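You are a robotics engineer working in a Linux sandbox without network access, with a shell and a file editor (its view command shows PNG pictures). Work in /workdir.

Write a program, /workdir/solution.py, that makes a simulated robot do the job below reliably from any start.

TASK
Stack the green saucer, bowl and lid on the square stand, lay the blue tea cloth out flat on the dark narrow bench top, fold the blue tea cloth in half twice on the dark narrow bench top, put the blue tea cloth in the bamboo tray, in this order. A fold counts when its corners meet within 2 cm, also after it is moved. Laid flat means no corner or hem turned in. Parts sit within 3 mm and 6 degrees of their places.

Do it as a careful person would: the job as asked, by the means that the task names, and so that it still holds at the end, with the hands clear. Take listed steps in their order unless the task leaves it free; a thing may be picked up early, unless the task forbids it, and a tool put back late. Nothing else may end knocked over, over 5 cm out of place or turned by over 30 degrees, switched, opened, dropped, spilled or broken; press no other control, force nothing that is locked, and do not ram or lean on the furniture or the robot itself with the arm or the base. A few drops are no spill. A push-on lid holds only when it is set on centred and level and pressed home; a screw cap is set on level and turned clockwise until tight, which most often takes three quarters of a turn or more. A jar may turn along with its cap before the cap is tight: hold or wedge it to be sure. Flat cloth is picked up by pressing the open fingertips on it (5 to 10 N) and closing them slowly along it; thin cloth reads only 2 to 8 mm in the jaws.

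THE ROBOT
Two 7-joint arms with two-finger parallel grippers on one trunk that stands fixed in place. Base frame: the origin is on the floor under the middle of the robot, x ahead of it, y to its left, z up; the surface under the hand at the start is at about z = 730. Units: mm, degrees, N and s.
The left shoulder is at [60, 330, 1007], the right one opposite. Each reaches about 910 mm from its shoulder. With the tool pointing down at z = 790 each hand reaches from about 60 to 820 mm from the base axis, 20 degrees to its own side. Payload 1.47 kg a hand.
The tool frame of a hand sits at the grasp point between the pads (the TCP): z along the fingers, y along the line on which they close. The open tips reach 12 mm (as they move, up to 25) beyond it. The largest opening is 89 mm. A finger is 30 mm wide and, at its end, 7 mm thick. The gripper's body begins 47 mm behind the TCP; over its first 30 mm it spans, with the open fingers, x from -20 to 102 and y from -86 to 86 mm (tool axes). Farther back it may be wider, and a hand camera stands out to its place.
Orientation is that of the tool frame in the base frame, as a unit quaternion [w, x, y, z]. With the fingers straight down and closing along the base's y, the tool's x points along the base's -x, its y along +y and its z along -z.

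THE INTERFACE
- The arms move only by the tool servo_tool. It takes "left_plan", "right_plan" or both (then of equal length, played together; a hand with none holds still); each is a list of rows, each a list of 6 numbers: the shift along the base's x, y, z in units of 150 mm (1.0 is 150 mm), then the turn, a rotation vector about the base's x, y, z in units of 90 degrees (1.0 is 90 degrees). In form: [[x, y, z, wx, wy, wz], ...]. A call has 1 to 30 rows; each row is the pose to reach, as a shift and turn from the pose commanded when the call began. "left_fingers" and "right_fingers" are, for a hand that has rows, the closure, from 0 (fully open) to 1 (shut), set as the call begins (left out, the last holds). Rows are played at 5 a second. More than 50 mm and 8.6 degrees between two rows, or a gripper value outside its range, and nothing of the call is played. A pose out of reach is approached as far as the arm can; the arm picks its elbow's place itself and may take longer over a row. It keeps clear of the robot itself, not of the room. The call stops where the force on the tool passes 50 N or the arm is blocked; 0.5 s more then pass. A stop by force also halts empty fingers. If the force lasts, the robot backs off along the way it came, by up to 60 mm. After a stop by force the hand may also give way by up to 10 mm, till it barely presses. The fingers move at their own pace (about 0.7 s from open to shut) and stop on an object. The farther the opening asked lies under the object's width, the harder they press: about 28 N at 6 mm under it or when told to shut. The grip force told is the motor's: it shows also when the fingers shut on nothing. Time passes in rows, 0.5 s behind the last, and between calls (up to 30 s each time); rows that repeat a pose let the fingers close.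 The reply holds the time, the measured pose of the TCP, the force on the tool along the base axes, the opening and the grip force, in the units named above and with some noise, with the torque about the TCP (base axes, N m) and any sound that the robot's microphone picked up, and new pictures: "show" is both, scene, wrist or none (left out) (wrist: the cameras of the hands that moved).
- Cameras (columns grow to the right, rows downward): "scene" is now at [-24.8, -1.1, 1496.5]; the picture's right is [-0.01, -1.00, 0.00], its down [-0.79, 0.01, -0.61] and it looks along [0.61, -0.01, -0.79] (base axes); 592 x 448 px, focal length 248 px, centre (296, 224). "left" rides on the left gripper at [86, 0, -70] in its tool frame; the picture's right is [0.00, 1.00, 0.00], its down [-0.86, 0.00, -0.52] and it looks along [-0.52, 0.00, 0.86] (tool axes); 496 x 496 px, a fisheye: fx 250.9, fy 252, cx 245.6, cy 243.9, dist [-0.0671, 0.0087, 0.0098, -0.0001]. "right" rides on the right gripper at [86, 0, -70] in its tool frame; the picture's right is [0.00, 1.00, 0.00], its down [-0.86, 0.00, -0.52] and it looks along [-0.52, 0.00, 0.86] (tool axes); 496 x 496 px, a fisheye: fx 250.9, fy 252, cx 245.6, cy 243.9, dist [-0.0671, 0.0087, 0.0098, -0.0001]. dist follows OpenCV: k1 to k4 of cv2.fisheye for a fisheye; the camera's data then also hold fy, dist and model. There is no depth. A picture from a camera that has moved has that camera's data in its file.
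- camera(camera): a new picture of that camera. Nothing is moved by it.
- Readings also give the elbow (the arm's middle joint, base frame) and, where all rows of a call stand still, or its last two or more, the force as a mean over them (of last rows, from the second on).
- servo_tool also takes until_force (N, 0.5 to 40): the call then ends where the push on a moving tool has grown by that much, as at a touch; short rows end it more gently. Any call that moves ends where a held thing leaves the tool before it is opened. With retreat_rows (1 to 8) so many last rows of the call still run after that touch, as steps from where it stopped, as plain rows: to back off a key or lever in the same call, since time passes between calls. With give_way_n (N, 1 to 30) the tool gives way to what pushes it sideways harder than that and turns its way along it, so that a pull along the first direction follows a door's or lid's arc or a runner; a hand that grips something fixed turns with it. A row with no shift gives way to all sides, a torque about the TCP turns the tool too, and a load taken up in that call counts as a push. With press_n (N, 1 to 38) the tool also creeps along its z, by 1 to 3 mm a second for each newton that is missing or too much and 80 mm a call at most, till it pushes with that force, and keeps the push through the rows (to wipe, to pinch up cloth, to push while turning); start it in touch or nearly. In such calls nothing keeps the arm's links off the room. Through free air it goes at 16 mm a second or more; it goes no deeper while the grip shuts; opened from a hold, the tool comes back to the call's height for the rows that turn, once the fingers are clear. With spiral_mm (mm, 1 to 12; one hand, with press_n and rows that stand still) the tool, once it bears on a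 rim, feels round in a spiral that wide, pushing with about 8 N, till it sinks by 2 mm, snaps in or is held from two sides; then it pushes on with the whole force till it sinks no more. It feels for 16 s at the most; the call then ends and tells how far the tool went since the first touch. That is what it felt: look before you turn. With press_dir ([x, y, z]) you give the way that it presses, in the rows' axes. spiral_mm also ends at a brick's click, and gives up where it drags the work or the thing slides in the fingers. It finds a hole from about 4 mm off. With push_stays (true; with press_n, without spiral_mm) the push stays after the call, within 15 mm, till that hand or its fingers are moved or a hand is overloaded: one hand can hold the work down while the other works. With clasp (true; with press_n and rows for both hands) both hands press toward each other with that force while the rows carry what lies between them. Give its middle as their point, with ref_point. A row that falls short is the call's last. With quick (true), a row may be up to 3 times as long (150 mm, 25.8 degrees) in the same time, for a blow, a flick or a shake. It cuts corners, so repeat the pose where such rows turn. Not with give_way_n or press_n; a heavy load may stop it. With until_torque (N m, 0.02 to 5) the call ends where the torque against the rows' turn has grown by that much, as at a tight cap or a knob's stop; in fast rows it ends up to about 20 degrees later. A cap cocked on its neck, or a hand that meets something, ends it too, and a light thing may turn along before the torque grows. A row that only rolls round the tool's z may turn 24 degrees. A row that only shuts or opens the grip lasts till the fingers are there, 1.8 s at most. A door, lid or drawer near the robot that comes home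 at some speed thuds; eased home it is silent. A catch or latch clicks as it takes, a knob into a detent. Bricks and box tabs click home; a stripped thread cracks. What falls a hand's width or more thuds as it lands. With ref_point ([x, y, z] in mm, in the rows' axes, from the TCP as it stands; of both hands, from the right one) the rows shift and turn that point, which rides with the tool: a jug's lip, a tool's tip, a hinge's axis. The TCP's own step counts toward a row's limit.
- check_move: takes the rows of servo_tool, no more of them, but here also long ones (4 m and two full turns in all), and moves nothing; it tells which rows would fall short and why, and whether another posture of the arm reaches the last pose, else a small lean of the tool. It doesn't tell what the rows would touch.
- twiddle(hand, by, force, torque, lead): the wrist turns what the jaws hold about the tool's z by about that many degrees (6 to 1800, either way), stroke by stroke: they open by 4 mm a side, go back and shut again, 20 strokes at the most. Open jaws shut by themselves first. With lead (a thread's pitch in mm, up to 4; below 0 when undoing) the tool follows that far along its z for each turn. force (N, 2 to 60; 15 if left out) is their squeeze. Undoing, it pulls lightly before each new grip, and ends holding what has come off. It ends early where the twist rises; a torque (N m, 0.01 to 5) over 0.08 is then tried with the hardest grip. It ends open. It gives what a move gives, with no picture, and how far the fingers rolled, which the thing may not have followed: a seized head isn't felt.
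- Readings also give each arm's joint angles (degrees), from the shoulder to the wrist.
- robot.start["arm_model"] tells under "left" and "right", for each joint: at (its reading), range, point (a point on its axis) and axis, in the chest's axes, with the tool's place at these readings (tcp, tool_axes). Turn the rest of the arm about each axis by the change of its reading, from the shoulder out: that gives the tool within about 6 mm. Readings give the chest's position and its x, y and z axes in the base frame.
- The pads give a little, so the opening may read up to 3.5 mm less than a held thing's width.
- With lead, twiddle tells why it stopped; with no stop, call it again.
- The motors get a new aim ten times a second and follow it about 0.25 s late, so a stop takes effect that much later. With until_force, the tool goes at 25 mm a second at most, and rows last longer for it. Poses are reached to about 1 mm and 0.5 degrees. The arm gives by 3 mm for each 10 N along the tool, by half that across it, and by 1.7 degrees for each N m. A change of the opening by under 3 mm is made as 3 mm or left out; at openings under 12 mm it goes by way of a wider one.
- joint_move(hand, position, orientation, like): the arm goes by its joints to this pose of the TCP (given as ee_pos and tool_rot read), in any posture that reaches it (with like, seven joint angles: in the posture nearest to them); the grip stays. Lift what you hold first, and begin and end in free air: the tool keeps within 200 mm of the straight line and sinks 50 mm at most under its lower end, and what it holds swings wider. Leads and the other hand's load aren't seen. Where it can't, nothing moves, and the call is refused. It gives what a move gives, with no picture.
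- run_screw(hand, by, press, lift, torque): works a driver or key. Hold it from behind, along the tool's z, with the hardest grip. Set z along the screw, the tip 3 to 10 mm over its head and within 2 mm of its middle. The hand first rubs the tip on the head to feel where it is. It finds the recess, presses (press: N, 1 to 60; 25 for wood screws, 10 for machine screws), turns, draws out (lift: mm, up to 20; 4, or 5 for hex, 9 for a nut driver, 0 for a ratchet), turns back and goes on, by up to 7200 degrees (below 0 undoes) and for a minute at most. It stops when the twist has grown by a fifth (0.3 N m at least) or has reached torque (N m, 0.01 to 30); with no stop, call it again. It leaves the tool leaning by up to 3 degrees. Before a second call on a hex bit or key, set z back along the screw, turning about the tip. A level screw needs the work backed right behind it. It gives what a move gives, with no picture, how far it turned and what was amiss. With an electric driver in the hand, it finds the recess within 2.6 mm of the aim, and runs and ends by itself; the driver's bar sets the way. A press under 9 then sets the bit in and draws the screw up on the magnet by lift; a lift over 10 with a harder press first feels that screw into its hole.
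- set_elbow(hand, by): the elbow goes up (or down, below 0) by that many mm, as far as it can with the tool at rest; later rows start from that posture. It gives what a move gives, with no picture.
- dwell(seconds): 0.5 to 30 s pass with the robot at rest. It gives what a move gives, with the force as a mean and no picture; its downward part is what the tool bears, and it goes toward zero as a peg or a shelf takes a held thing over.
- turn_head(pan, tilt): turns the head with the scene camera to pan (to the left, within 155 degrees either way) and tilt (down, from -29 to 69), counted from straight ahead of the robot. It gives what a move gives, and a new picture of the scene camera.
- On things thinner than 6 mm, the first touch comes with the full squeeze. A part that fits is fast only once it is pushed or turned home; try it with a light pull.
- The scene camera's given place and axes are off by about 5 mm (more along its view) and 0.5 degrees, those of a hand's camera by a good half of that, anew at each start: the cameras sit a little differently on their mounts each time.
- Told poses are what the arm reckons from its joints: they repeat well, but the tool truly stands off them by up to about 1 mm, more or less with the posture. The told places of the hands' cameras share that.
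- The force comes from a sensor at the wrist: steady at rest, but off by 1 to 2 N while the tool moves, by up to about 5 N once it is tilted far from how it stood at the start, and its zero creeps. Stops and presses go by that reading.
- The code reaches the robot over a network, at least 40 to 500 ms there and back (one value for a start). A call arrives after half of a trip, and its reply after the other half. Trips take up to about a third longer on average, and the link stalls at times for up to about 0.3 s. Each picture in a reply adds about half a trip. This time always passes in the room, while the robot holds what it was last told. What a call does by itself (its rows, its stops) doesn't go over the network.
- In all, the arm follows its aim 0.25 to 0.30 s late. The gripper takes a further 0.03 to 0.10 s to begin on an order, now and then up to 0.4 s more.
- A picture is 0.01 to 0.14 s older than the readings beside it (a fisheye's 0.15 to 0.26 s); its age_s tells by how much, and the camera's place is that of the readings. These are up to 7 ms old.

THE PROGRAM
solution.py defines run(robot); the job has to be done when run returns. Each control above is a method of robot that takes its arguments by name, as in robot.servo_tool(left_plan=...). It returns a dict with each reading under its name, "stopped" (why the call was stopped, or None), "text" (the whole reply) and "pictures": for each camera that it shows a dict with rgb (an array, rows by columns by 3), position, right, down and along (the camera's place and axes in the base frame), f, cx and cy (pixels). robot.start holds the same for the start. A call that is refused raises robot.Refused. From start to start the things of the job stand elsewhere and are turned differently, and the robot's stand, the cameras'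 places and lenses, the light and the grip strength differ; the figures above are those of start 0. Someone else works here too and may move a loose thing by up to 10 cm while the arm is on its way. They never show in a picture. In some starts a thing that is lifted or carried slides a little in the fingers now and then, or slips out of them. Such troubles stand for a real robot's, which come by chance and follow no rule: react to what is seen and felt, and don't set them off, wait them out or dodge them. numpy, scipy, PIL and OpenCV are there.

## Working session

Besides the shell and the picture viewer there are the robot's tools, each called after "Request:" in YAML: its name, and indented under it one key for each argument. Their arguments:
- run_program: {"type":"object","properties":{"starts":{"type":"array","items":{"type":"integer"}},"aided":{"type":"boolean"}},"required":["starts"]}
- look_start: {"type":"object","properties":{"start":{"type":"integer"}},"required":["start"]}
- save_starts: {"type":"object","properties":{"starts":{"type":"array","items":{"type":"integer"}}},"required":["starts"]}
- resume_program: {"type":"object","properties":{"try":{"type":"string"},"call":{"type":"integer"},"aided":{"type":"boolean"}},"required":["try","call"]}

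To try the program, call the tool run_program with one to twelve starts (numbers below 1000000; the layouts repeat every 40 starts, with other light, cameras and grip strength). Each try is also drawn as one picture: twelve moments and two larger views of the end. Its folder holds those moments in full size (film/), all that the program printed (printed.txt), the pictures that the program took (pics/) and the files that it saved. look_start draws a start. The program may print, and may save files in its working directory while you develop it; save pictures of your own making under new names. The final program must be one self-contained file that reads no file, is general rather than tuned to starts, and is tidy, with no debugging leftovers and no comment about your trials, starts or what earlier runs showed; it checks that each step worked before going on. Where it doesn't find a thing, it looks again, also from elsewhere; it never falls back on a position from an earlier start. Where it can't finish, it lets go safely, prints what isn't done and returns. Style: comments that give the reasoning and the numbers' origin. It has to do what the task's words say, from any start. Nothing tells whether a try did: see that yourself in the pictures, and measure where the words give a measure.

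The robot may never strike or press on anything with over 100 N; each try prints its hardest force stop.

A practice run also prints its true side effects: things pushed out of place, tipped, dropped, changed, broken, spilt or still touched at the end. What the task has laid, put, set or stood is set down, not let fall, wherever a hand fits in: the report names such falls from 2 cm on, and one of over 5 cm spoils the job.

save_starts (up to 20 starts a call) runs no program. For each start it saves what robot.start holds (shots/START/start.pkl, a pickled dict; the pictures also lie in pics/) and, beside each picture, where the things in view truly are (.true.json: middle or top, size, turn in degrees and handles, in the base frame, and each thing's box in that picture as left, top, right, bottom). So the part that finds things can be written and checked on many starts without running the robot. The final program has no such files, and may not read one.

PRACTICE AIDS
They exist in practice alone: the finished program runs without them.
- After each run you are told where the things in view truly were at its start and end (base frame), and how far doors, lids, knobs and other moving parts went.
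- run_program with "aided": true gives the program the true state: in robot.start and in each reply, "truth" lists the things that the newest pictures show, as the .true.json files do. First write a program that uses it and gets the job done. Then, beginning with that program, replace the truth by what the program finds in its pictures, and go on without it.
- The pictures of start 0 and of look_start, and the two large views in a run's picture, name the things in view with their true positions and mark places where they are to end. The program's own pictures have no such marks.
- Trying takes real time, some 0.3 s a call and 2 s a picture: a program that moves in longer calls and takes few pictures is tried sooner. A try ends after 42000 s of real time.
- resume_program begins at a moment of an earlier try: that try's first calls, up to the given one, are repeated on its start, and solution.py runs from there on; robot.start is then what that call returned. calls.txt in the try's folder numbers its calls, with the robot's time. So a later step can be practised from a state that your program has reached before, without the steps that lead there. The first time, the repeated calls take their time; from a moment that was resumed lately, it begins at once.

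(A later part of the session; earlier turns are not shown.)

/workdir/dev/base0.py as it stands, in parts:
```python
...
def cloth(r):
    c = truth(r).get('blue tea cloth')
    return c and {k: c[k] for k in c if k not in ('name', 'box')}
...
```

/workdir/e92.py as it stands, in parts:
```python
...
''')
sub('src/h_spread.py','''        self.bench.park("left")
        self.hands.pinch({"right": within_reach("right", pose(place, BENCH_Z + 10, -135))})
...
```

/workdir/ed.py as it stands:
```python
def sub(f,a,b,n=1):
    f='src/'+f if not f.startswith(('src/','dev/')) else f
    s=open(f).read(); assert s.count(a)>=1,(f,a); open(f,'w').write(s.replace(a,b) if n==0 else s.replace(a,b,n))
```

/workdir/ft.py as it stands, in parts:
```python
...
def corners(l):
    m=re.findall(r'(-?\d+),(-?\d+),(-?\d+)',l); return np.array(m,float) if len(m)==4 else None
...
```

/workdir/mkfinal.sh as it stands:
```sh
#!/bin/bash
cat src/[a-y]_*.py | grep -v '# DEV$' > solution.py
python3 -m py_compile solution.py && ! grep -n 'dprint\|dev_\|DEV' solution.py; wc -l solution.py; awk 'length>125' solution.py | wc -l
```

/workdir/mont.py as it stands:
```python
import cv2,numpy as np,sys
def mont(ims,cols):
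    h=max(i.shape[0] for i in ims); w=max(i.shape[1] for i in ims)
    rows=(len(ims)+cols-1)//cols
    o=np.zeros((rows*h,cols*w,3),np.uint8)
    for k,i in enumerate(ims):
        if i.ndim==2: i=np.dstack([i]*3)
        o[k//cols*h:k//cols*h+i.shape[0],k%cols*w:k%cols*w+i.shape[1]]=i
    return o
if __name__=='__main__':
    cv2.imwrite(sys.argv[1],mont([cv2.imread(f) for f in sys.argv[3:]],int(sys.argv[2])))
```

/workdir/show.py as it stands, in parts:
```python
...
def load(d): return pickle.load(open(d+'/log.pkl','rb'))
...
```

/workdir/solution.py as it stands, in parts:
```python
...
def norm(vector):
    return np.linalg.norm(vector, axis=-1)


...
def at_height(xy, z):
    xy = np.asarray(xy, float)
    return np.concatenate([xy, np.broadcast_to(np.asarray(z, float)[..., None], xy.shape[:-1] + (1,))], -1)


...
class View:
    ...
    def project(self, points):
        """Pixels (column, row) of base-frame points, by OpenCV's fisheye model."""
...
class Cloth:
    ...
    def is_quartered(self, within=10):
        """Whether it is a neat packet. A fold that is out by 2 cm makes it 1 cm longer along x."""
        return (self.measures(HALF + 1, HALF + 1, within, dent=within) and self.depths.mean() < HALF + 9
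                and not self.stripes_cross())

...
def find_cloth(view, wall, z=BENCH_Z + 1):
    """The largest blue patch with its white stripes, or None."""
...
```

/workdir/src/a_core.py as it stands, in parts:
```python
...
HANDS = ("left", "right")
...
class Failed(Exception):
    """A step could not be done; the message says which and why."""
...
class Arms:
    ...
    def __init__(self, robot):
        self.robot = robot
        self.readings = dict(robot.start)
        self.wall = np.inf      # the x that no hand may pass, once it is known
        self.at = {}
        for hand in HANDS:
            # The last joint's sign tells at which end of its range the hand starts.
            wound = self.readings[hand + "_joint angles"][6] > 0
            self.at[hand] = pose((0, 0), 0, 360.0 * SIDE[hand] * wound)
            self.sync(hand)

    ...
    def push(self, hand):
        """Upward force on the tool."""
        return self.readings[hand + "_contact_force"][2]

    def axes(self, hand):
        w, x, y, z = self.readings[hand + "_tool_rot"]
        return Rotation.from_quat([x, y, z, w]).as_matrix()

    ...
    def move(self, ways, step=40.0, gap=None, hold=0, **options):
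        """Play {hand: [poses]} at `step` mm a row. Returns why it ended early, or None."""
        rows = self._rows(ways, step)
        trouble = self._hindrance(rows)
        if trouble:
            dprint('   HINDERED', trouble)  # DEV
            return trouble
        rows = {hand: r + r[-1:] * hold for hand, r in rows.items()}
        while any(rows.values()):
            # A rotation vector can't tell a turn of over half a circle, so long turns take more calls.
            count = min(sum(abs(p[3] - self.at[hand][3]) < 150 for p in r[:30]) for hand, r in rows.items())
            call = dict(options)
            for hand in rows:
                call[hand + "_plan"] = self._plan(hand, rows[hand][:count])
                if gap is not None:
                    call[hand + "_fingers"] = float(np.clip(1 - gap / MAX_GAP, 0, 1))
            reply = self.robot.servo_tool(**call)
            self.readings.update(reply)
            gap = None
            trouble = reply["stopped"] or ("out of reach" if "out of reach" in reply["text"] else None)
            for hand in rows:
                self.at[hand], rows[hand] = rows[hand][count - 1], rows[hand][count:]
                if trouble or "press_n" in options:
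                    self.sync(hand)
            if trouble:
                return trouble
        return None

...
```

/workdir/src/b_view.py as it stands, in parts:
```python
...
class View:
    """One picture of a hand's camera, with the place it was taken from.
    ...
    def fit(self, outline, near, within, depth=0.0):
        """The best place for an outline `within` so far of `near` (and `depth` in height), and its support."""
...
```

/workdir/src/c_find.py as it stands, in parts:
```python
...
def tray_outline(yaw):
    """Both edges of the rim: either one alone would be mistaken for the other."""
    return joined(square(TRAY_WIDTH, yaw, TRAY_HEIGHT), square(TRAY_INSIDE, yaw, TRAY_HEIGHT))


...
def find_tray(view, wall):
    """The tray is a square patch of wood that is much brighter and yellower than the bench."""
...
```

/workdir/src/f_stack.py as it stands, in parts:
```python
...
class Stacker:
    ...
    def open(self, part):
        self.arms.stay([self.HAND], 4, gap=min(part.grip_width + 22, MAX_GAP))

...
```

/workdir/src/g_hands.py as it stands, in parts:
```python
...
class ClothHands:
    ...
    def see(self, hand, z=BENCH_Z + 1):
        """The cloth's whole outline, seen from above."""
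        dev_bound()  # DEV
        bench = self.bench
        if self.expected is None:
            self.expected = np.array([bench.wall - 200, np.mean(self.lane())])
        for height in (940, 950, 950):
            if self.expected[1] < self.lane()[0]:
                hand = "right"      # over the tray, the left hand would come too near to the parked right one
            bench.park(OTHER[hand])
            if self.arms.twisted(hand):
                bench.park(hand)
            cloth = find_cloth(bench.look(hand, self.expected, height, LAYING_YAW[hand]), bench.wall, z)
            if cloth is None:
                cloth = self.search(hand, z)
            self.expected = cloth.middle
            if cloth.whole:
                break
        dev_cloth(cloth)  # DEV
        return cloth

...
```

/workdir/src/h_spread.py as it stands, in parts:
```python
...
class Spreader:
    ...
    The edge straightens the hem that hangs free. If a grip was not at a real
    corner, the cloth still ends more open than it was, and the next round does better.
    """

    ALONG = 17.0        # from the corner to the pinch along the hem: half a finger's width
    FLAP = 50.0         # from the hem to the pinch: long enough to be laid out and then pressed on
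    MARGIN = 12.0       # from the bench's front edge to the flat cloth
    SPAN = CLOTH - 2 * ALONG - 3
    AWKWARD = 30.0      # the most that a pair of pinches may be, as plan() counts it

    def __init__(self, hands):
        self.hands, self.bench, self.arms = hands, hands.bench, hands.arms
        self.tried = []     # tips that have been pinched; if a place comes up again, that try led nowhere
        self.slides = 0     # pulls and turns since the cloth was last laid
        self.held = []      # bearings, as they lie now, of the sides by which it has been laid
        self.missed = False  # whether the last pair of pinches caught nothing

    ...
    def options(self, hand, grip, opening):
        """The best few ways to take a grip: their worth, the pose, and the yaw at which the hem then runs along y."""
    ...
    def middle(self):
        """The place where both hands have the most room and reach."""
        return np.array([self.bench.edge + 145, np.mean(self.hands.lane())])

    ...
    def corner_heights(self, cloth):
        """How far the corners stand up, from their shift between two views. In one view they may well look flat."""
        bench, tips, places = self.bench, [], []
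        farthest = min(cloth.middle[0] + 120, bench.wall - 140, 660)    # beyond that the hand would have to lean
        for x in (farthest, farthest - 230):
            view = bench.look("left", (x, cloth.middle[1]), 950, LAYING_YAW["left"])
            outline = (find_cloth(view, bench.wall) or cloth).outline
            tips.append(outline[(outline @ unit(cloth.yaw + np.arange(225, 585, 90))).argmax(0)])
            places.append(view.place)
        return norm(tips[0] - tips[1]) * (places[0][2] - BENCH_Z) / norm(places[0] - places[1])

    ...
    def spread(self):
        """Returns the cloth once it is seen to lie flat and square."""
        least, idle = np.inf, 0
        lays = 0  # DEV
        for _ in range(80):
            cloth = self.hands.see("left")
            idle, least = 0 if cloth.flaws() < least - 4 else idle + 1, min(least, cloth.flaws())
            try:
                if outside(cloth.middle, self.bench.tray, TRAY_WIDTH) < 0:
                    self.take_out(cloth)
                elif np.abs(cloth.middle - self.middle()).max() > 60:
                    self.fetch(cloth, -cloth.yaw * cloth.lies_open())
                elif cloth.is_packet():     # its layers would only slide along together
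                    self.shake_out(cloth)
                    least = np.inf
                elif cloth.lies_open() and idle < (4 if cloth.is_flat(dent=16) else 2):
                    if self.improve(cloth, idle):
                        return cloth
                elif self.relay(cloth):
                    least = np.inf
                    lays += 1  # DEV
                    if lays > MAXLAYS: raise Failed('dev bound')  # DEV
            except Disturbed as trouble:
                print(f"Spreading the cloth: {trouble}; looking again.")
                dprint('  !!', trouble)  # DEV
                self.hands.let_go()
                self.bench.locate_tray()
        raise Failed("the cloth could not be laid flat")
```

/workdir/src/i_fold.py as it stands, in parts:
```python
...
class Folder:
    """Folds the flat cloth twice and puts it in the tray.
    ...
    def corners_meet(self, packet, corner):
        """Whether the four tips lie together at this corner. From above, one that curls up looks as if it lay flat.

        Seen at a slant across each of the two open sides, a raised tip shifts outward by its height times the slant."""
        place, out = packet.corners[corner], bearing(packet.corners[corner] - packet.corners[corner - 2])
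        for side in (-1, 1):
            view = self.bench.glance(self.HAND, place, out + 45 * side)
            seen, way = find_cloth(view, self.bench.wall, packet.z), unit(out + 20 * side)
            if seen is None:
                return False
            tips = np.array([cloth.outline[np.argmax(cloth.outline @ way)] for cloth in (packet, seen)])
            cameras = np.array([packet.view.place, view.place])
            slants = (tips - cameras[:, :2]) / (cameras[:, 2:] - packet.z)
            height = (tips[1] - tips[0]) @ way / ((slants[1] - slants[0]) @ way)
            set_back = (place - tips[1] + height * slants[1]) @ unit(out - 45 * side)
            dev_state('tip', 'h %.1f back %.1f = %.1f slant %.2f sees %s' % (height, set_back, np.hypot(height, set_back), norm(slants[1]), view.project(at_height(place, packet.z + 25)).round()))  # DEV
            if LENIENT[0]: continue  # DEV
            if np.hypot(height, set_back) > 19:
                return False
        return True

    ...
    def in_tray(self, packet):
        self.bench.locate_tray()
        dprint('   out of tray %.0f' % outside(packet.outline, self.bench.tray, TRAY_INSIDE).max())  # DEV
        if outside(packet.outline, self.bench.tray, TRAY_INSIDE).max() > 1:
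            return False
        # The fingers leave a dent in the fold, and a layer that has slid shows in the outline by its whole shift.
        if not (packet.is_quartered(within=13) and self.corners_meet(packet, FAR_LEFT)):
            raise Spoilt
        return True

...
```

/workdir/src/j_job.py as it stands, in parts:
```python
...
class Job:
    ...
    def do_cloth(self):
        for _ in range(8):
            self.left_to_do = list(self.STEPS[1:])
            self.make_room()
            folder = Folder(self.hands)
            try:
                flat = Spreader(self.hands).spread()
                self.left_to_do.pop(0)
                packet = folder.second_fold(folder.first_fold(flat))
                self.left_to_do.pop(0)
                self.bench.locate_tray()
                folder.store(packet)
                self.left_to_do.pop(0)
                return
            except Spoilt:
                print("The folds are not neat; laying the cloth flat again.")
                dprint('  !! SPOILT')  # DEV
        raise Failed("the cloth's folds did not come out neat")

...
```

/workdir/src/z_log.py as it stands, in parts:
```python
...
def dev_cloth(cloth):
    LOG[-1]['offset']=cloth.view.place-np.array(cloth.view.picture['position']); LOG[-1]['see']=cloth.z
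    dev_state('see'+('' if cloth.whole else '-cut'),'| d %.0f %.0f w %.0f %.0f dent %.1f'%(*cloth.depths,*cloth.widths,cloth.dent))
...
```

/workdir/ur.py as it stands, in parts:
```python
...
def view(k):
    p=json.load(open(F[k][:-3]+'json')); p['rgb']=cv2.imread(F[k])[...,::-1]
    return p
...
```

View /workdir/v/a.png

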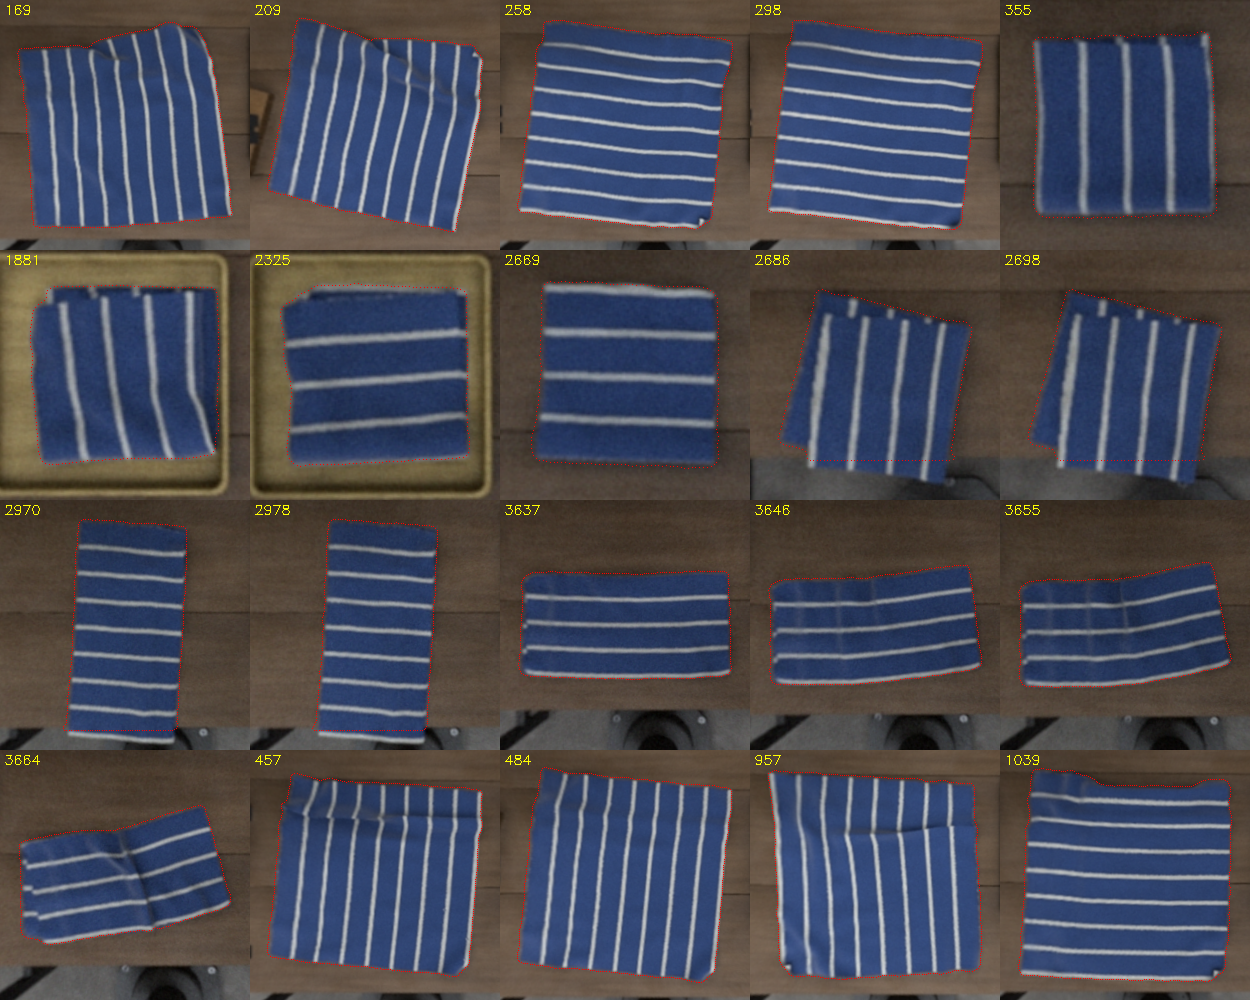

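```bash
cd /workdir; grep -h 'tip' runs/099_*/dev.txt | sed -E 's/.*(top[0-9]+).*op[0-9.]+ */\1 /; s/slant.*//' | cut -c1-120 | paste - - | head -24; cat > of.py <<'E'
import sys
from ur import *
tray=find_tray(View(view(7)),wall); views=[View(view(k)) for k in (9,14)]
seen=[v.fit(tray_outline(tray.yaw),tray.place,10,depth=9)[0]-tray.place for v in views]
terms = np.vstack([np.hstack([np.eye(3)[:, :2], -v.axes.T]) for v in views])
print(list(np.linalg.lstsq(terms, np.concatenate(seen), rcond=None)[0][2:].round(2).tolist()))
E
O=$(python3 of.py 102_start9006 847); echo $O; sed "s/View(view(\([kj]\)))/View(view(\1),$O)/g" gl.py > gl2.py; python3 gl2.py 102_start9006 847 355 1279 1820 2054 2264 2669
```

```text
top17 SPREAD 15.2 h 14.4 back 8.4 = 16.7 	top17 SPREAD 15.2 h 13.1 back 4.6 = 13.9 
top21 SPREAD 15.2 h 13.8 back 5.8 = 15.0 	top21 SPREAD 15.2 h 16.8 back 7.3 = 18.3 
top14 SPREAD 6.2 h -1.5 back 8.0 = 8.1 	top14 SPREAD 6.2 h -0.8 back 5.3 = 5.3 
top19 SPREAD 11.6 h 2.9 back 6.9 = 7.5 	top19 SPREAD 11.6 h 3.8 back 7.9 = 8.7 
top12 SPREAD 10.3 h 6.8 back 5.7 = 8.9 	top12 SPREAD 10.3 h 5.0 back 9.0 = 10.3 
top20 SPREAD 10.4 h 4.4 back 11.5 = 12.3 	top20 SPREAD 10.4 h 3.8 back 10.5 = 11.2 
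top12 SPREAD 9.1 h 1.9 back 4.0 = 4.4 	top12 SPREAD 9.1 h -0.3 back 5.0 = 5.0 
top18 SPREAD 13.2 h 1.4 back 9.8 = 9.9 	top18 SPREAD 13.2 h 3.4 back 10.9 = 11.4 
top16 SPREAD 5.5 h -0.2 back 6.4 = 6.4 	top16 SPREAD 5.5 h -1.3 back 5.3 = 5.5 
top21 SPREAD 9.0 h -0.4 back 6.0 = 6.0 	top21 SPREAD 9.0 h 3.4 back 12.9 = 13.3 
top12 SPREAD 10.9 h 1.3 back 15.5 = 15.6 	top12 SPREAD 10.9 h -1.7 back 5.0 = 5.3 
top18 SPREAD 12.1 h 8.8 back 8.9 = 12.5 	top18 SPREAD 12.1 h 11.5 back 8.7 = 14.4 
top17 SPREAD 14.5 h 3.1 back 18.4 = 18.7 	top17 SPREAD 14.5 h 1.8 back 15.4 = 15.5 
top22 SPREAD 10.0 h 4.5 back 12.4 = 13.2 	top22 SPREAD 10.0 h 3.7 back 12.0 = 12.6 
top15 SPREAD 5.2 h 3.2 back 3.0 = 4.4 	top15 SPREAD 5.2 h 1.0 back 5.3 = 5.4 
top20 SPREAD 13.0 h 5.3 back 8.0 = 9.6 	top20 SPREAD 13.0 h 2.6 back 6.5 = 7.0 
top18 SPREAD 20.7 h 9.8 back 19.2 = 21.5 	top18 SPREAD 20.7 h 6.6 back 4.2 = 7.8 
top18 SPREAD 9.9 h 1.7 back 12.6 = 12.8 	top18 SPREAD 9.9 h 4.6 back 13.1 = 13.9 
top20 SPREAD 9.9 h -0.4 back 11.7 = 11.7 	top20 SPREAD 9.9 h -0.6 back 4.5 = 4.6 
top25 SPREAD 13.1 h 2.2 back 6.0 = 6.4 	top25 SPREAD 13.1 h 5.9 back 8.1 = 10.1 
[1.58, 0.59, -1.89]
355 358 h 13.0 back 14.8 = 19.7
1279 1282 h 1.7 back 29.1 = 29.1
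1820 1823 h 12.4 back 10.3 = 16.1
1820 1825 h 11.2 back 5.0 = 12.2
2054 2057 h 16.0 back 15.9 = 22.6
2264 2267 h 12.6 back 11.4 = 17.0
2264 2269 h 12.7 back 9.0 = 15.6
2669 2672 h 6.1 back 15.4 = 16.6
2669 2674 h 5.1 back 10.6 = 11.8
```

```bash
cd /workdir && timeout 100 python3 ur.py 102_start9021 747 150 9999 right; sed 's/\. */ /g; s/dent/n/; s/yaw/y/' u27.txt | awk '$1>1400' | cut -c1-62 | awk 'NR<14 || NR>85' 
```

```text
305 r [431.  35.] d 141 141 w 280 276 dd 3 dent 6.0 yaw 0 H 
316 r [436.  26.] d 272 270 w 141 139 dd 0 dent 4.0 yaw -0 H 
340 r [514.  23.] d 152 154 w 143 142 dd 4 dent 4.0 yaw 3 P 
441 r [431.  35.] d 141 141 w 281 278 dd 4 dent 8.9 yaw 1 H 
451 r [438.  29.] d 272 270 w 143 137 dd 9 dent 6.9 yaw -3 H 
475 r [504.  20.] d 143 144 w 143 139 dd 1 dent 5.0 yaw -0 PQ 
492 r [368.  24.] d 129 135 w 143 143 dd 0 dent 4.6 yaw 1 P 
504 r [365.  27.] d 127 130 w 143 144 dd 2 dent 4.9 yaw -0 P 
534 r [ 512. -272.] d 140 143 w 143 152 dd 1 dent 6.8 yaw 2 P 
537 r [ 497. -275.] d 139 143 w 142 149 dd 1 dent 6.2 yaw 2 PQ 
547 r [ 511. -254.] d 141 142 w 146 151 dd 2 dent 7.8 yaw 1 P 
550 r [ 497. -256.] d 140 142 w 142 150 dd 1 dent 7.3 yaw 0 PQ 
1405 l [647 -4 ] d 228 251 w 265 202 dd 22 n 28 5 y 41  
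1417 l [658 -13 ] d 290 226 w 257 257 dd 14 n 19 6 y 7  
1440 l [667 1 ] d 273 271 w 279 276 dd 1 n 6 5 y -2 F 
1442 l [667 2 ] d 274 271 w 280 276 dd 1 n 6 5 y -2 F 
1444 l [670 2 ] d 274 273 w 278 277 dd 6 n 8 7 y -2  
1461 r [612 -2 ] d 142 142 w 285 278 dd 5 n 9 5 y 1 H 
1470 r [635 -13 ] d 276 247 w 144 144 dd 18 n 6 5 y -10 H 
1478 r [635 -11 ] d 270 264 w 141 144 dd 2 n 7 2 y -1 H 
1501 r [698 -9 ] d 140 155 w 148 146 dd 1 n 11 1 y -1 P 
1505 l [704 -11 ] d 141 154 w 147 144 dd 3 n 11 4 y -1 P 
1516 l [702 13 ] d 170 218 w 229 127 dd 71 n 23 4 y 10  
1529 l [662 14 ] d 164 211 w 233 134 dd 75 n 21 6 y -20  
1542 l [678 -2 ] d 122 227 w 227 199 dd 131 n 37 7 y -55  
2666 l [660 16 ] d 262 272 w 283 271 dd 31 n 17 2 y -3  
2678 l [669 20 ] d 262 280 w 284 271 dd 31 n 15 4 y -6  
2686 l [656 -1 ] d 269 281 w 278 268 dd 24 n 12 3 y -1  
2698 l [661 1 ] d 271 278 w 281 271 dd 18 n 10 9 y -3  
2710 l [668 -1 ] d 272 275 w 280 280 dd 7 n 5 7 y -3 F 
2724 l [671 83 ] d 300 261 w 134 94 dd 56 n 28 6 y 0  
2732 l [669 63 ] d 285 266 w 169 124 dd 37 n 20 8 y -1  
```

```bash
cd /workdir && cat ed.py && python3 - <<'E'
from ed import sub
sub('src/h_spread.py','''        for x in (farthest, farthest - 230):
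''','''        nearest = max(farthest - 230, cloth.middle[0] - 175)            # nearer, a far corner leaves the lens's circle
        for x in (farthest, nearest):
''')
sub('src/i_fold.py','np.hypot(height, set_back) > 19:','np.hypot(height, set_back) > 20:     # the task\'s 2 cm')
E
./mkfinal.sh; cat >> solution.py <<'E'


_job = run


def run(robot):
    if "truth" not in robot.start:
        return _job(robot)
    import time
    t0, out = time.time(), []
    while time.time() - t0 < 130 and len(out) < 280:
        r = robot.dwell(seconds=30)
        out.append((round(r["clock"]), r["left_contact_force"][2], r["right_contact_force"][2]))
    print(out[::max(len(out) // 14, 1)])
E
python3 - <<'E'
import sys
sys.argv=['','102_start9027','947']
from ur import *
for k0,k in ((180,182),(227,229),(564,566),(592,594),(709,711)):
    c=find_cloth(View(view(k0)),wall); v=View(view(k)); v.place[0]=c.middle[0]-175
    print(k,v.place.round(),[norm(v.project(at_height(c.corners[1],z))-246).round() for z in (731,751)])
E
```

```text
def sub(f,a,b,n=1):
    f='src/'+f if not f.startswith(('src/','dev/')) else f
    s=open(f).read(); assert s.count(a)>=1,(f,a); open(f,'w').write(s.replace(a,b) if n==0 else s.replace(a,b,n))
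1957 solution.py
0
182 [ 491.  -52. 1043.] [np.float64(256.0), np.float64(263.0)]
229 [ 499.  -57. 1043.] [np.float64(254.0), np.float64(261.0)]
566 [ 502.  -49. 1044.] [np.float64(257.0), np.float64(263.0)]
594 [ 508.  -52. 1042.] [np.float64(257.0), np.float64(263.0)]
711 [ 495.  -64. 1042.] [np.float64(254.0), np.float64(260.0)]
```

Request:
run_program:
  starts: [9006,9027,9002,9013]
  aided: true

```text
start 9006: the program ran to its end; ended at 276 s after 9 calls; force stops 0; side effects: none; picture: runs/103_start9006/film.png
truly, at the start (base frame, mm): square brewing stand middle [621.0, 270.0, 737.0], turned 74.0 degrees; green saucer middle [609.0, 428.0, 739.0], turned 171.0 degrees; brewing bowl middle [466.0, 370.0, 753.0], turned -72.0 degrees; brewing bowl lid middle [477.0, 158.0, 743.0], turned -143.0 degrees; blue tea cloth middle [649.0, 62.0, 751.0], its own corners [[614.0, 23.0, 731.0], [609.0, 139.0, 731.0], [636.0, 106.0, 773.0], [679.0, -36.0, 731.0]], 25% lying open; dark narrow bench top top [624.0, -265.0, 730.0], turned -90.0 degrees; cloth tray top [600.0, -255.0, 735.0], turned -90.0 degrees; bamboo tray middle [600.0, -255.0, 739.0], turned -90.0 degrees; upper lantern storey middle [510.0, -455.0, 750.0], turned -90.0 degrees
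truly, at the end (base frame, mm): square brewing stand middle [621.0, 270.0, 737.0], turned 74.0 degrees; green saucer middle [609.0, 428.0, 739.0], turned 171.0 degrees; brewing bowl middle [466.0, 370.0, 753.0], turned -72.0 degrees; brewing bowl lid middle [477.0, 158.0, 743.0], turned -143.0 degrees; blue tea cloth middle [649.0, 62.0, 751.0], its own corners [[614.0, 23.0, 731.0], [609.0, 139.0, 731.0], [636.0, 106.0, 773.0], [679.0, -36.0, 731.0]], 25% lying open; dark narrow bench top top [624.0, -265.0, 730.0], turned -90.0 degrees; cloth tray top [600.0, -255.0, 735.0], turned -90.0 degrees; bamboo tray middle [600.0, -255.0, 739.0], turned -90.0 degrees; upper lantern storey middle [510.0, -455.0, 750.0], turned -90.0 degrees
[(31, -0.1, 0.2), (61, 0.0, 0.5), (92, 0.0, 0.4), (122, -0.1, 0.5), (153, -0.1, 0.7), (184, -0.2, 0.8), (214, -0.1, 0.8), (245, 0.0, 0.6), (276, 0.0, 0.7)]

start 9027: the program ran to its end; ended at 275 s after 9 calls; force stops 0; side effects: none; picture: runs/103_start9027/film.png
truly, at the start (base frame, mm): square brewing stand middle [726.0, 199.0, 737.0], turned -67.0 degrees; green saucer middle [768.0, 401.0, 739.0], turned 50.0 degrees; brewing bowl middle [622.0, 358.0, 753.0], turned -130.0 degrees; brewing bowl lid middle [569.0, 234.0, 743.0], turned -73.0 degrees; blue tea cloth middle [777.0, 60.0, 745.0], its own corners [[768.0, 8.0, 731.0], [742.0, 120.0, 731.0], [881.0, 114.0, 731.0], [794.0, -67.0, 731.0]], 30% lying open; dark narrow bench top top [724.0, -265.0, 730.0], turned -90.0 degrees; cloth tray top [700.0, -255.0, 735.0], turned -90.0 degrees; bamboo tray middle [700.0, -255.0, 739.0], turned -90.0 degrees; upper lantern storey middle [610.0, -455.0, 750.0], turned -90.0 degrees
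truly, at the end (base frame, mm): square brewing stand middle [726.0, 199.0, 737.0], turned -67.0 degrees; green saucer middle [768.0, 401.0, 739.0], turned 50.0 degrees; brewing bowl middle [622.0, 358.0, 753.0], turned -130.0 degrees; brewing bowl lid middle [569.0, 234.0, 743.0], turned -73.0 degrees; blue tea cloth middle [777.0, 60.0, 745.0], its own corners [[768.0, 8.0, 731.0], [742.0, 120.0, 731.0], [881.0, 114.0, 731.0], [794.0, -67.0, 731.0]], 30% lying open; dark narrow bench top top [724.0, -265.0, 730.0], turned -90.0 degrees; cloth tray top [700.0, -255.0, 735.0], turned -90.0 degrees; bamboo tray middle [700.0, -255.0, 739.0], turned -90.0 degrees; upper lantern storey middle [610.0, -455.0, 750.0], turned -90.0 degrees
[(31, 0.1, 0.1), (61, 0.2, 0.1), (92, -0.2, 0.0), (122, -0.2, -0.1), (153, 0.1, -0.1), (184, 0.2, 0.0), (214, 0.0, -0.1), (245, 0.5, -0.1), (275, 0.1, -0.1)]

start 9002: the program ran to its end; ended at 276 s after 9 calls; force stops 0; side effects: none; picture: runs/103_start9002/film.png
truly, at the start (base frame, mm): square brewing stand middle [672.0, 284.0, 737.0], turned 116.0 degrees; green saucer middle [727.0, 459.0, 739.0], turned -75.0 degrees; brewing bowl middle [538.0, 424.0, 753.0], turned -180.0 degrees; brewing bowl lid middle [502.0, 169.0, 743.0], turned -29.0 degrees; blue tea cloth middle [722.0, 45.0, 746.0], its own corners [[710.0, 3.0, 731.0], [691.0, 120.0, 732.0], [833.0, 89.0, 731.0], [754.0, -59.0, 731.0]], 29% lying open; dark narrow bench top top [624.0, -215.0, 730.0], turned -90.0 degrees; cloth tray top [600.0, -205.0, 735.0], turned -90.0 degrees; bamboo tray middle [600.0, -205.0, 739.0], turned -90.0 degrees; upper lantern storey middle [510.0, -405.0, 750.0], turned -90.0 degrees; large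 lantern roof middle [635.0, -450.0, 753.0], turned -90.0 degrees; finished pagoda lantern middle [778.0, -480.0, 869.0], turned -90.0 degrees; lantern floor middle [510.0, -505.0, 745.0], turned -90.0 degrees
truly, at the end (base frame, mm): square brewing stand middle [672.0, 284.0, 737.0], turned 116.0 degrees; green saucer middle [727.0, 459.0, 739.0], turned -75.0 degrees; brewing bowl middle [538.0, 424.0, 753.0], turned -180.0 degrees; brewing bowl lid middle [502.0, 169.0, 743.0], turned -29.0 degrees; blue tea cloth middle [722.0, 45.0, 746.0], its own corners [[710.0, 3.0, 731.0], [691.0, 120.0, 732.0], [833.0, 89.0, 731.0], [754.0, -59.0, 731.0]], 29% lying open; dark narrow bench top top [624.0, -215.0, 730.0], turned -90.0 degrees; cloth tray top [600.0, -205.0, 735.0], turned -90.0 degrees; bamboo tray middle [600.0, -205.0, 739.0], turned -90.0 degrees; upper lantern storey middle [510.0, -405.0, 750.0], turned -90.0 degrees; large lantern roof middle [635.0, -450.0, 753.0], turned -90.0 degrees; finished pagoda lantern middle [778.0, -480.0, 869.0], turned -90.0 degrees; lantern floor middle [510.0, -505.0, 745.0], turned -90.0 degrees
[(31, 0.1, -0.1), (61, 0.3, 0.0), (92, 0.0, 0.0), (123, 0.1, 0.2), (154, -0.2, 0.1), (184, -0.2, 0.0), (215, 0.1, 0.0), (246, 0.1, 0.1), (276, 0.0, 0.2)]

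start 9013: the program ran to its end; ended at 278 s after 9 calls; force stops 0; side effects: none; picture: runs/103_start9013/film.png
truly, at the start (base frame, mm): square brewing stand middle [632.0, 311.0, 737.0], turned -100.0 degrees; green saucer middle [603.0, 483.0, 739.0], turned 120.0 degrees; brewing bowl middle [442.0, 470.0, 753.0], turned -38.0 degrees; brewing bowl lid middle [484.0, 253.0, 743.0], turned 69.0 degrees; blue tea cloth middle [723.0, 99.0, 748.0], its own corners [[703.0, 48.0, 736.0], [690.0, 166.0, 732.0], [806.0, 178.0, 731.0], [748.0, -8.0, 731.0]], 31% lying open; dark narrow bench top top [624.0, -165.0, 730.0], turned -90.0 degrees; cloth tray top [600.0, -155.0, 735.0], turned -90.0 degrees; bamboo tray middle [600.0, -155.0, 739.0], turned -90.0 degrees; upper lantern storey middle [510.0, -355.0, 750.0], turned -90.0 degrees
truly, at the end (base frame, mm): square brewing stand middle [632.0, 311.0, 737.0], turned -100.0 degrees; green saucer middle [603.0, 483.0, 739.0], turned 120.0 degrees; brewing bowl middle [442.0, 470.0, 753.0], turned -38.0 degrees; brewing bowl lid middle [484.0, 253.0, 743.0], turned 69.0 degrees; blue tea cloth middle [723.0, 99.0, 748.0], its own corners [[703.0, 48.0, 736.0], [690.0, 166.0, 732.0], [806.0, 178.0, 731.0], [748.0, -8.0, 731.0]], 31% lying open; dark narrow bench top top [624.0, -165.0, 730.0], turned -90.0 degrees; cloth tray top [600.0, -155.0, 735.0], turned -90.0 degrees; bamboo tray middle [600.0, -155.0, 739.0], turned -90.0 degrees; upper lantern storey middle [510.0, -355.0, 750.0], turned -90.0 degrees
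[(31, 0.0, 0.2), (62, -0.1, 0.2), (93, 0.1, 0.1), (124, -0.2, 0.1), (154, -0.1, 0.1), (185, -0.2, 0.2), (216, 0.0, 0.2), (247, -0.1, 0.4), (278, -0.1, 0.3)]
```

```bash
cd /workdir && cat > fz2.py <<'E'
import pickle,glob,numpy as np
for f in sorted(glob.glob('runs/099*/log.pkl'))[:12:2]:
    L=[e for e in pickle.load(open(f,'rb')) if e['n']>90 and min(p['position'][2] for p in e['pictures'].values())>1000]
    for h in('left','right'): print(f[5:17],h[0],' '.join('%.1f'%e['state'][h+'_contact_force'][2] for e in L[:26]))
E
python3 fz2.py; grep -n 'press_n\|\.push(' src/[a-y]*.py | grep -v DEV
```

```text
099_start401 l -0.2 -0.2 -0.2 -0.4 -0.3 -0.1 0.0 -0.1 -0.1 0.0 0.2 0.1 -0.4 -0.1 -0.1 0.0 0.2 0.0 0.2 0.1 0.2
099_start401 r -0.1 -0.2 -0.1 -0.2 -0.3 -0.3 -0.3 -0.2 -0.2 -0.1 0.0 -0.2 -0.2 -0.3 0.2 0.2 -0.2 0.1 0.1 0.2 0.0
099_start406 l -0.2 0.1 -0.1 -0.3 0.1 0.0 -0.1 -0.1 -0.3 -0.5 -0.4 -0.2 -0.4 -0.4 -0.4 -0.5 -0.5 -0.2 -0.2
099_start406 r 0.0 -0.4 -0.2 -0.3 -0.4 -0.5 -0.5 -0.6 -0.6 -0.6 -0.5 -0.7 -0.7 -0.6 -0.7 -0.4 -0.7 -0.4 -0.5
099_start411 l -0.5 -0.8 -0.6 -0.2 -0.7 -0.9 -0.5 -0.8 -0.8 -0.9 -0.5 -0.6 -0.7 -0.5 -0.4 -0.7 -0.4 -0.4 -0.7
099_start411 r -0.1 -0.4 -0.3 -0.4 -0.1 -0.5 -0.5 -0.3 -0.1 -0.2 -0.2 -0.3 -0.1 0.1 -0.2 0.1 0.0 -0.4 -0.5
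099_start422 l 0.1 0.3 0.3 0.2 0.5 0.5 0.4 0.5 0.4 0.3 0.1 0.3 0.6 0.3 0.3 0.5 0.4 0.4 0.7 0.6 0.5
099_start422 r 0.0 0.0 0.0 -0.2 -0.4 -0.3 -0.3 -0.3 -0.2 -0.3 -0.4 -0.5 -0.5 -0.1 -0.4 -0.2 -0.2 -0.3 -0.2 -0.3 -0.3
099_start427 l -0.2 -0.1 0.0 -0.1 -0.4 0.0 -0.4 -0.1 0.0 0.0 -0.4 -0.2 -0.5 -0.5 -0.1
099_start427 r 0.1 0.0 -0.2 0.0 -0.1 0.0 0.0 0.1 0.0 -0.1 0.0 0.2 -0.3 -0.1 0.0
099_start435 l -0.2 -0.5 -0.7 -0.4 -0.5 -0.2 -0.7 -0.4 -0.4 -0.2 -0.4 -0.5 -0.5 -0.3 0.2 -0.3 -0.3 0.2 -0.6 -0.1 -0.1 -0.5 -0.4
099_start435 r -0.3 0.0 0.1 0.2 0.3 0.0 -0.1 0.2 -0.3 -0.3 0.0 0.0 0.1 0.0 0.2 -0.2 -0.2 -0.3 -0.1 -0.1 0.0 -0.1 0.0
src/a_core.py:231:                if trouble or "press_n" in options:
src/f_stack.py:212:        arms.go(hand, *[arms.at[hand] + [*(r * unit(60 * i)), 0, 0, 0, 0] for i, r in enumerate(radii)], press_n=2.5)
src/g_hands.py:112:            self.arms.stay(hands, 6, press_n=force, push_stays=True)
src/g_hands.py:113:            if all(self.arms.push(hand) > share * force for hand in hands):
src/g_hands.py:121:                   for hand, shift in shifts.items()}, step=step, press_n=force, push_stays=push_stays)
src/g_hands.py:128:        self.arms.stay(poses, 4, press_n=7, gap=0)
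src/h_spread.py:134:        self.arms.move(ends, step=6, press_n=4, until_force=10)
src/h_spread.py:183:        self.arms.stay(HANDS, 5, gap=48, press_n=5)
```

```bash
cd /workdir && python3 - <<'E'
from ed import sub
sub('h_spread.py','cloth.middle[0] - 175)','cloth.middle[0] - 165)')
sub('a_core.py','''        self.at = {}
''','''        self.zero = dict.fromkeys(HANDS, 0.0)   # of the upward force
        self.at = {}
''')
sub('a_core.py','''        return self.readings[hand + "_contact_force"][2]
''','''        return self.readings[hand + "_contact_force"][2] - self.zero[hand]

    def tare(self):
        """With both hands free, follow the force sensors' zeros. They creep slowly, so a jump is something else."""
        for hand in HANDS:
            self.zero[hand] += float(np.clip(self.push(hand), -0.5, 0.5))
''')
sub('a_core.py','''        rows = {hand: r + r[-1:] * hold for hand, r in rows.items()}
''','''        if "press_n" in options:    # the robot presses by the raw reading, and with one force for both hands
            options["press_n"] = max(options["press_n"] + max(self.zero[hand] for hand in rows), 1)
        rows = {hand: r + r[-1:] * hold for hand, r in rows.items()}
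''')
sub('g_hands.py','''        dev_cloth(cloth)  # DEV
''','''        self.arms.tare()
        dev_cloth(cloth)  # DEV
''')
sub('h_spread.py','''    AWKWARD = 30.0 ''','''    PATIENCE = 5400.0   # seconds from the start; the whole job takes a tenth of that if nothing has to be redone
    AWKWARD = 30.0 ''')
sub('h_spread.py','''            cloth = self.hands.see("left")
            idle''','''            if self.arms.readings["clock"] > self.PATIENCE:
                raise Failed("the cloth is taking too long")
            cloth = self.hands.see("left")
            idle''')
sub('i_fold.py','''    def __init__(self, hands):
        self.hands, self.bench, self.arms = hands, hands.bench, hands.arms
        self.to_turn''','''    def __init__(self, hands, refolding):
        self.hands, self.bench, self.arms = hands, hands.bench, hands.arms
        self.refolding = refolding
        self.to_turn''')
sub('i_fold.py','''        if not (packet.is_quartered(within=13) and''','''        # 14 mm along both sides make the task's 2 cm. A doubtful packet is folded anew once, but not over and over.
        if not (packet.is_quartered(within=16 if self.refolding else 13) and''')
sub('j_job.py','for _ in range(8):','for attempt in range(8):')
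sub('j_job.py','Folder(self.hands)','Folder(self.hands, refolding=attempt > 0)')
E
./mkfinal.sh; grep -n 'LENIENT\|truth\|_job' solution.py; diff cand_093.py solution.py; cp solution.py cand_094.py; python3 -c "
import numpy as np
rng=np.random.default_rng(4); rest=[l for l in range(40) if l not in (6,27)]
print(sorted([10006,10027]+[10000+int(l) for l in rng.choice(rest,10,replace=False)]))"
```

```text
1971 solution.py
0
138a139
>         self.zero = dict.fromkeys(HANDS, 0.0)   # of the upward force
151c152,157
<         return self.readings[hand + "_contact_force"][2]
---
>         return self.readings[hand + "_contact_force"][2] - self.zero[hand]
> 
>     def tare(self):
>         """With both hands free, follow the force sensors' zeros. They creep slowly, so a jump is something else."""
>         for hand in HANDS:
>             self.zero[hand] += float(np.clip(self.push(hand), -0.5, 0.5))
213a220,221
>         if "press_n" in options:    # the robot presses by the raw reading, and with one force for both hands
>             options["press_n"] = max(options["press_n"] + max(self.zero[hand] for hand in rows), 1)
1206a1215
>         self.arms.tare()
1339a1349
>     PATIENCE = 5400.0   # seconds from the start; the whole job takes a tenth of that if nothing has to be redone
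1535c1545,1546
<         for x in (farthest, farthest - 230):
---
>         nearest = max(farthest - 230, cloth.middle[0] - 165)            # nearer, a far corner leaves the lens's circle
>         for x in (farthest, nearest):
1633a1645,1646
>             if self.arms.readings["clock"] > self.PATIENCE:
>                 raise Failed("the cloth is taking too long")
1677c1690
<     def __init__(self, hands):
---
>     def __init__(self, hands, refolding):
1678a1692
>         self.refolding = refolding
1723c1737
<             if np.hypot(height, set_back) > 19:
---
>             if np.hypot(height, set_back) > 20:     # the task's 2 cm
1835c1849,1850
<         if not (packet.is_quartered(within=13) and self.corners_meet(packet, FAR_LEFT)):
---
>         # 14 mm along both sides make the task's 2 cm. A doubtful packet is folded anew once, but not over and over.
>         if not (packet.is_quartered(within=16 if self.refolding else 13) and self.corners_meet(packet, FAR_LEFT)):
1919c1934
<         for _ in range(8):
---
>         for attempt in range(8):
1922c1937
<             folder = Folder(self.hands)
---
>             folder = Folder(self.hands, refolding=attempt > 0)
[10002, 10006, 10017, 10022, 10024, 10027, 10029, 10030, 10033, 10035, 10036, 10038]
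```

```bash
cd /workdir && python3 - <<'E'
from ed import sub
sub('i_fold.py','''        # 14 mm along both sides make the task's 2 cm. A doubtful packet is folded anew once, but not over and over.
''','''        # 14 mm along both sides make the task's 2 cm, and the outline is good to 2 mm.
        # A packet that is in doubt is folded anew once, but not over and over.
''')
E
./mkfinal.sh; cp solution.py cand_094.py; cp -r src src_old16
```

```text
1972 solution.py
0
```

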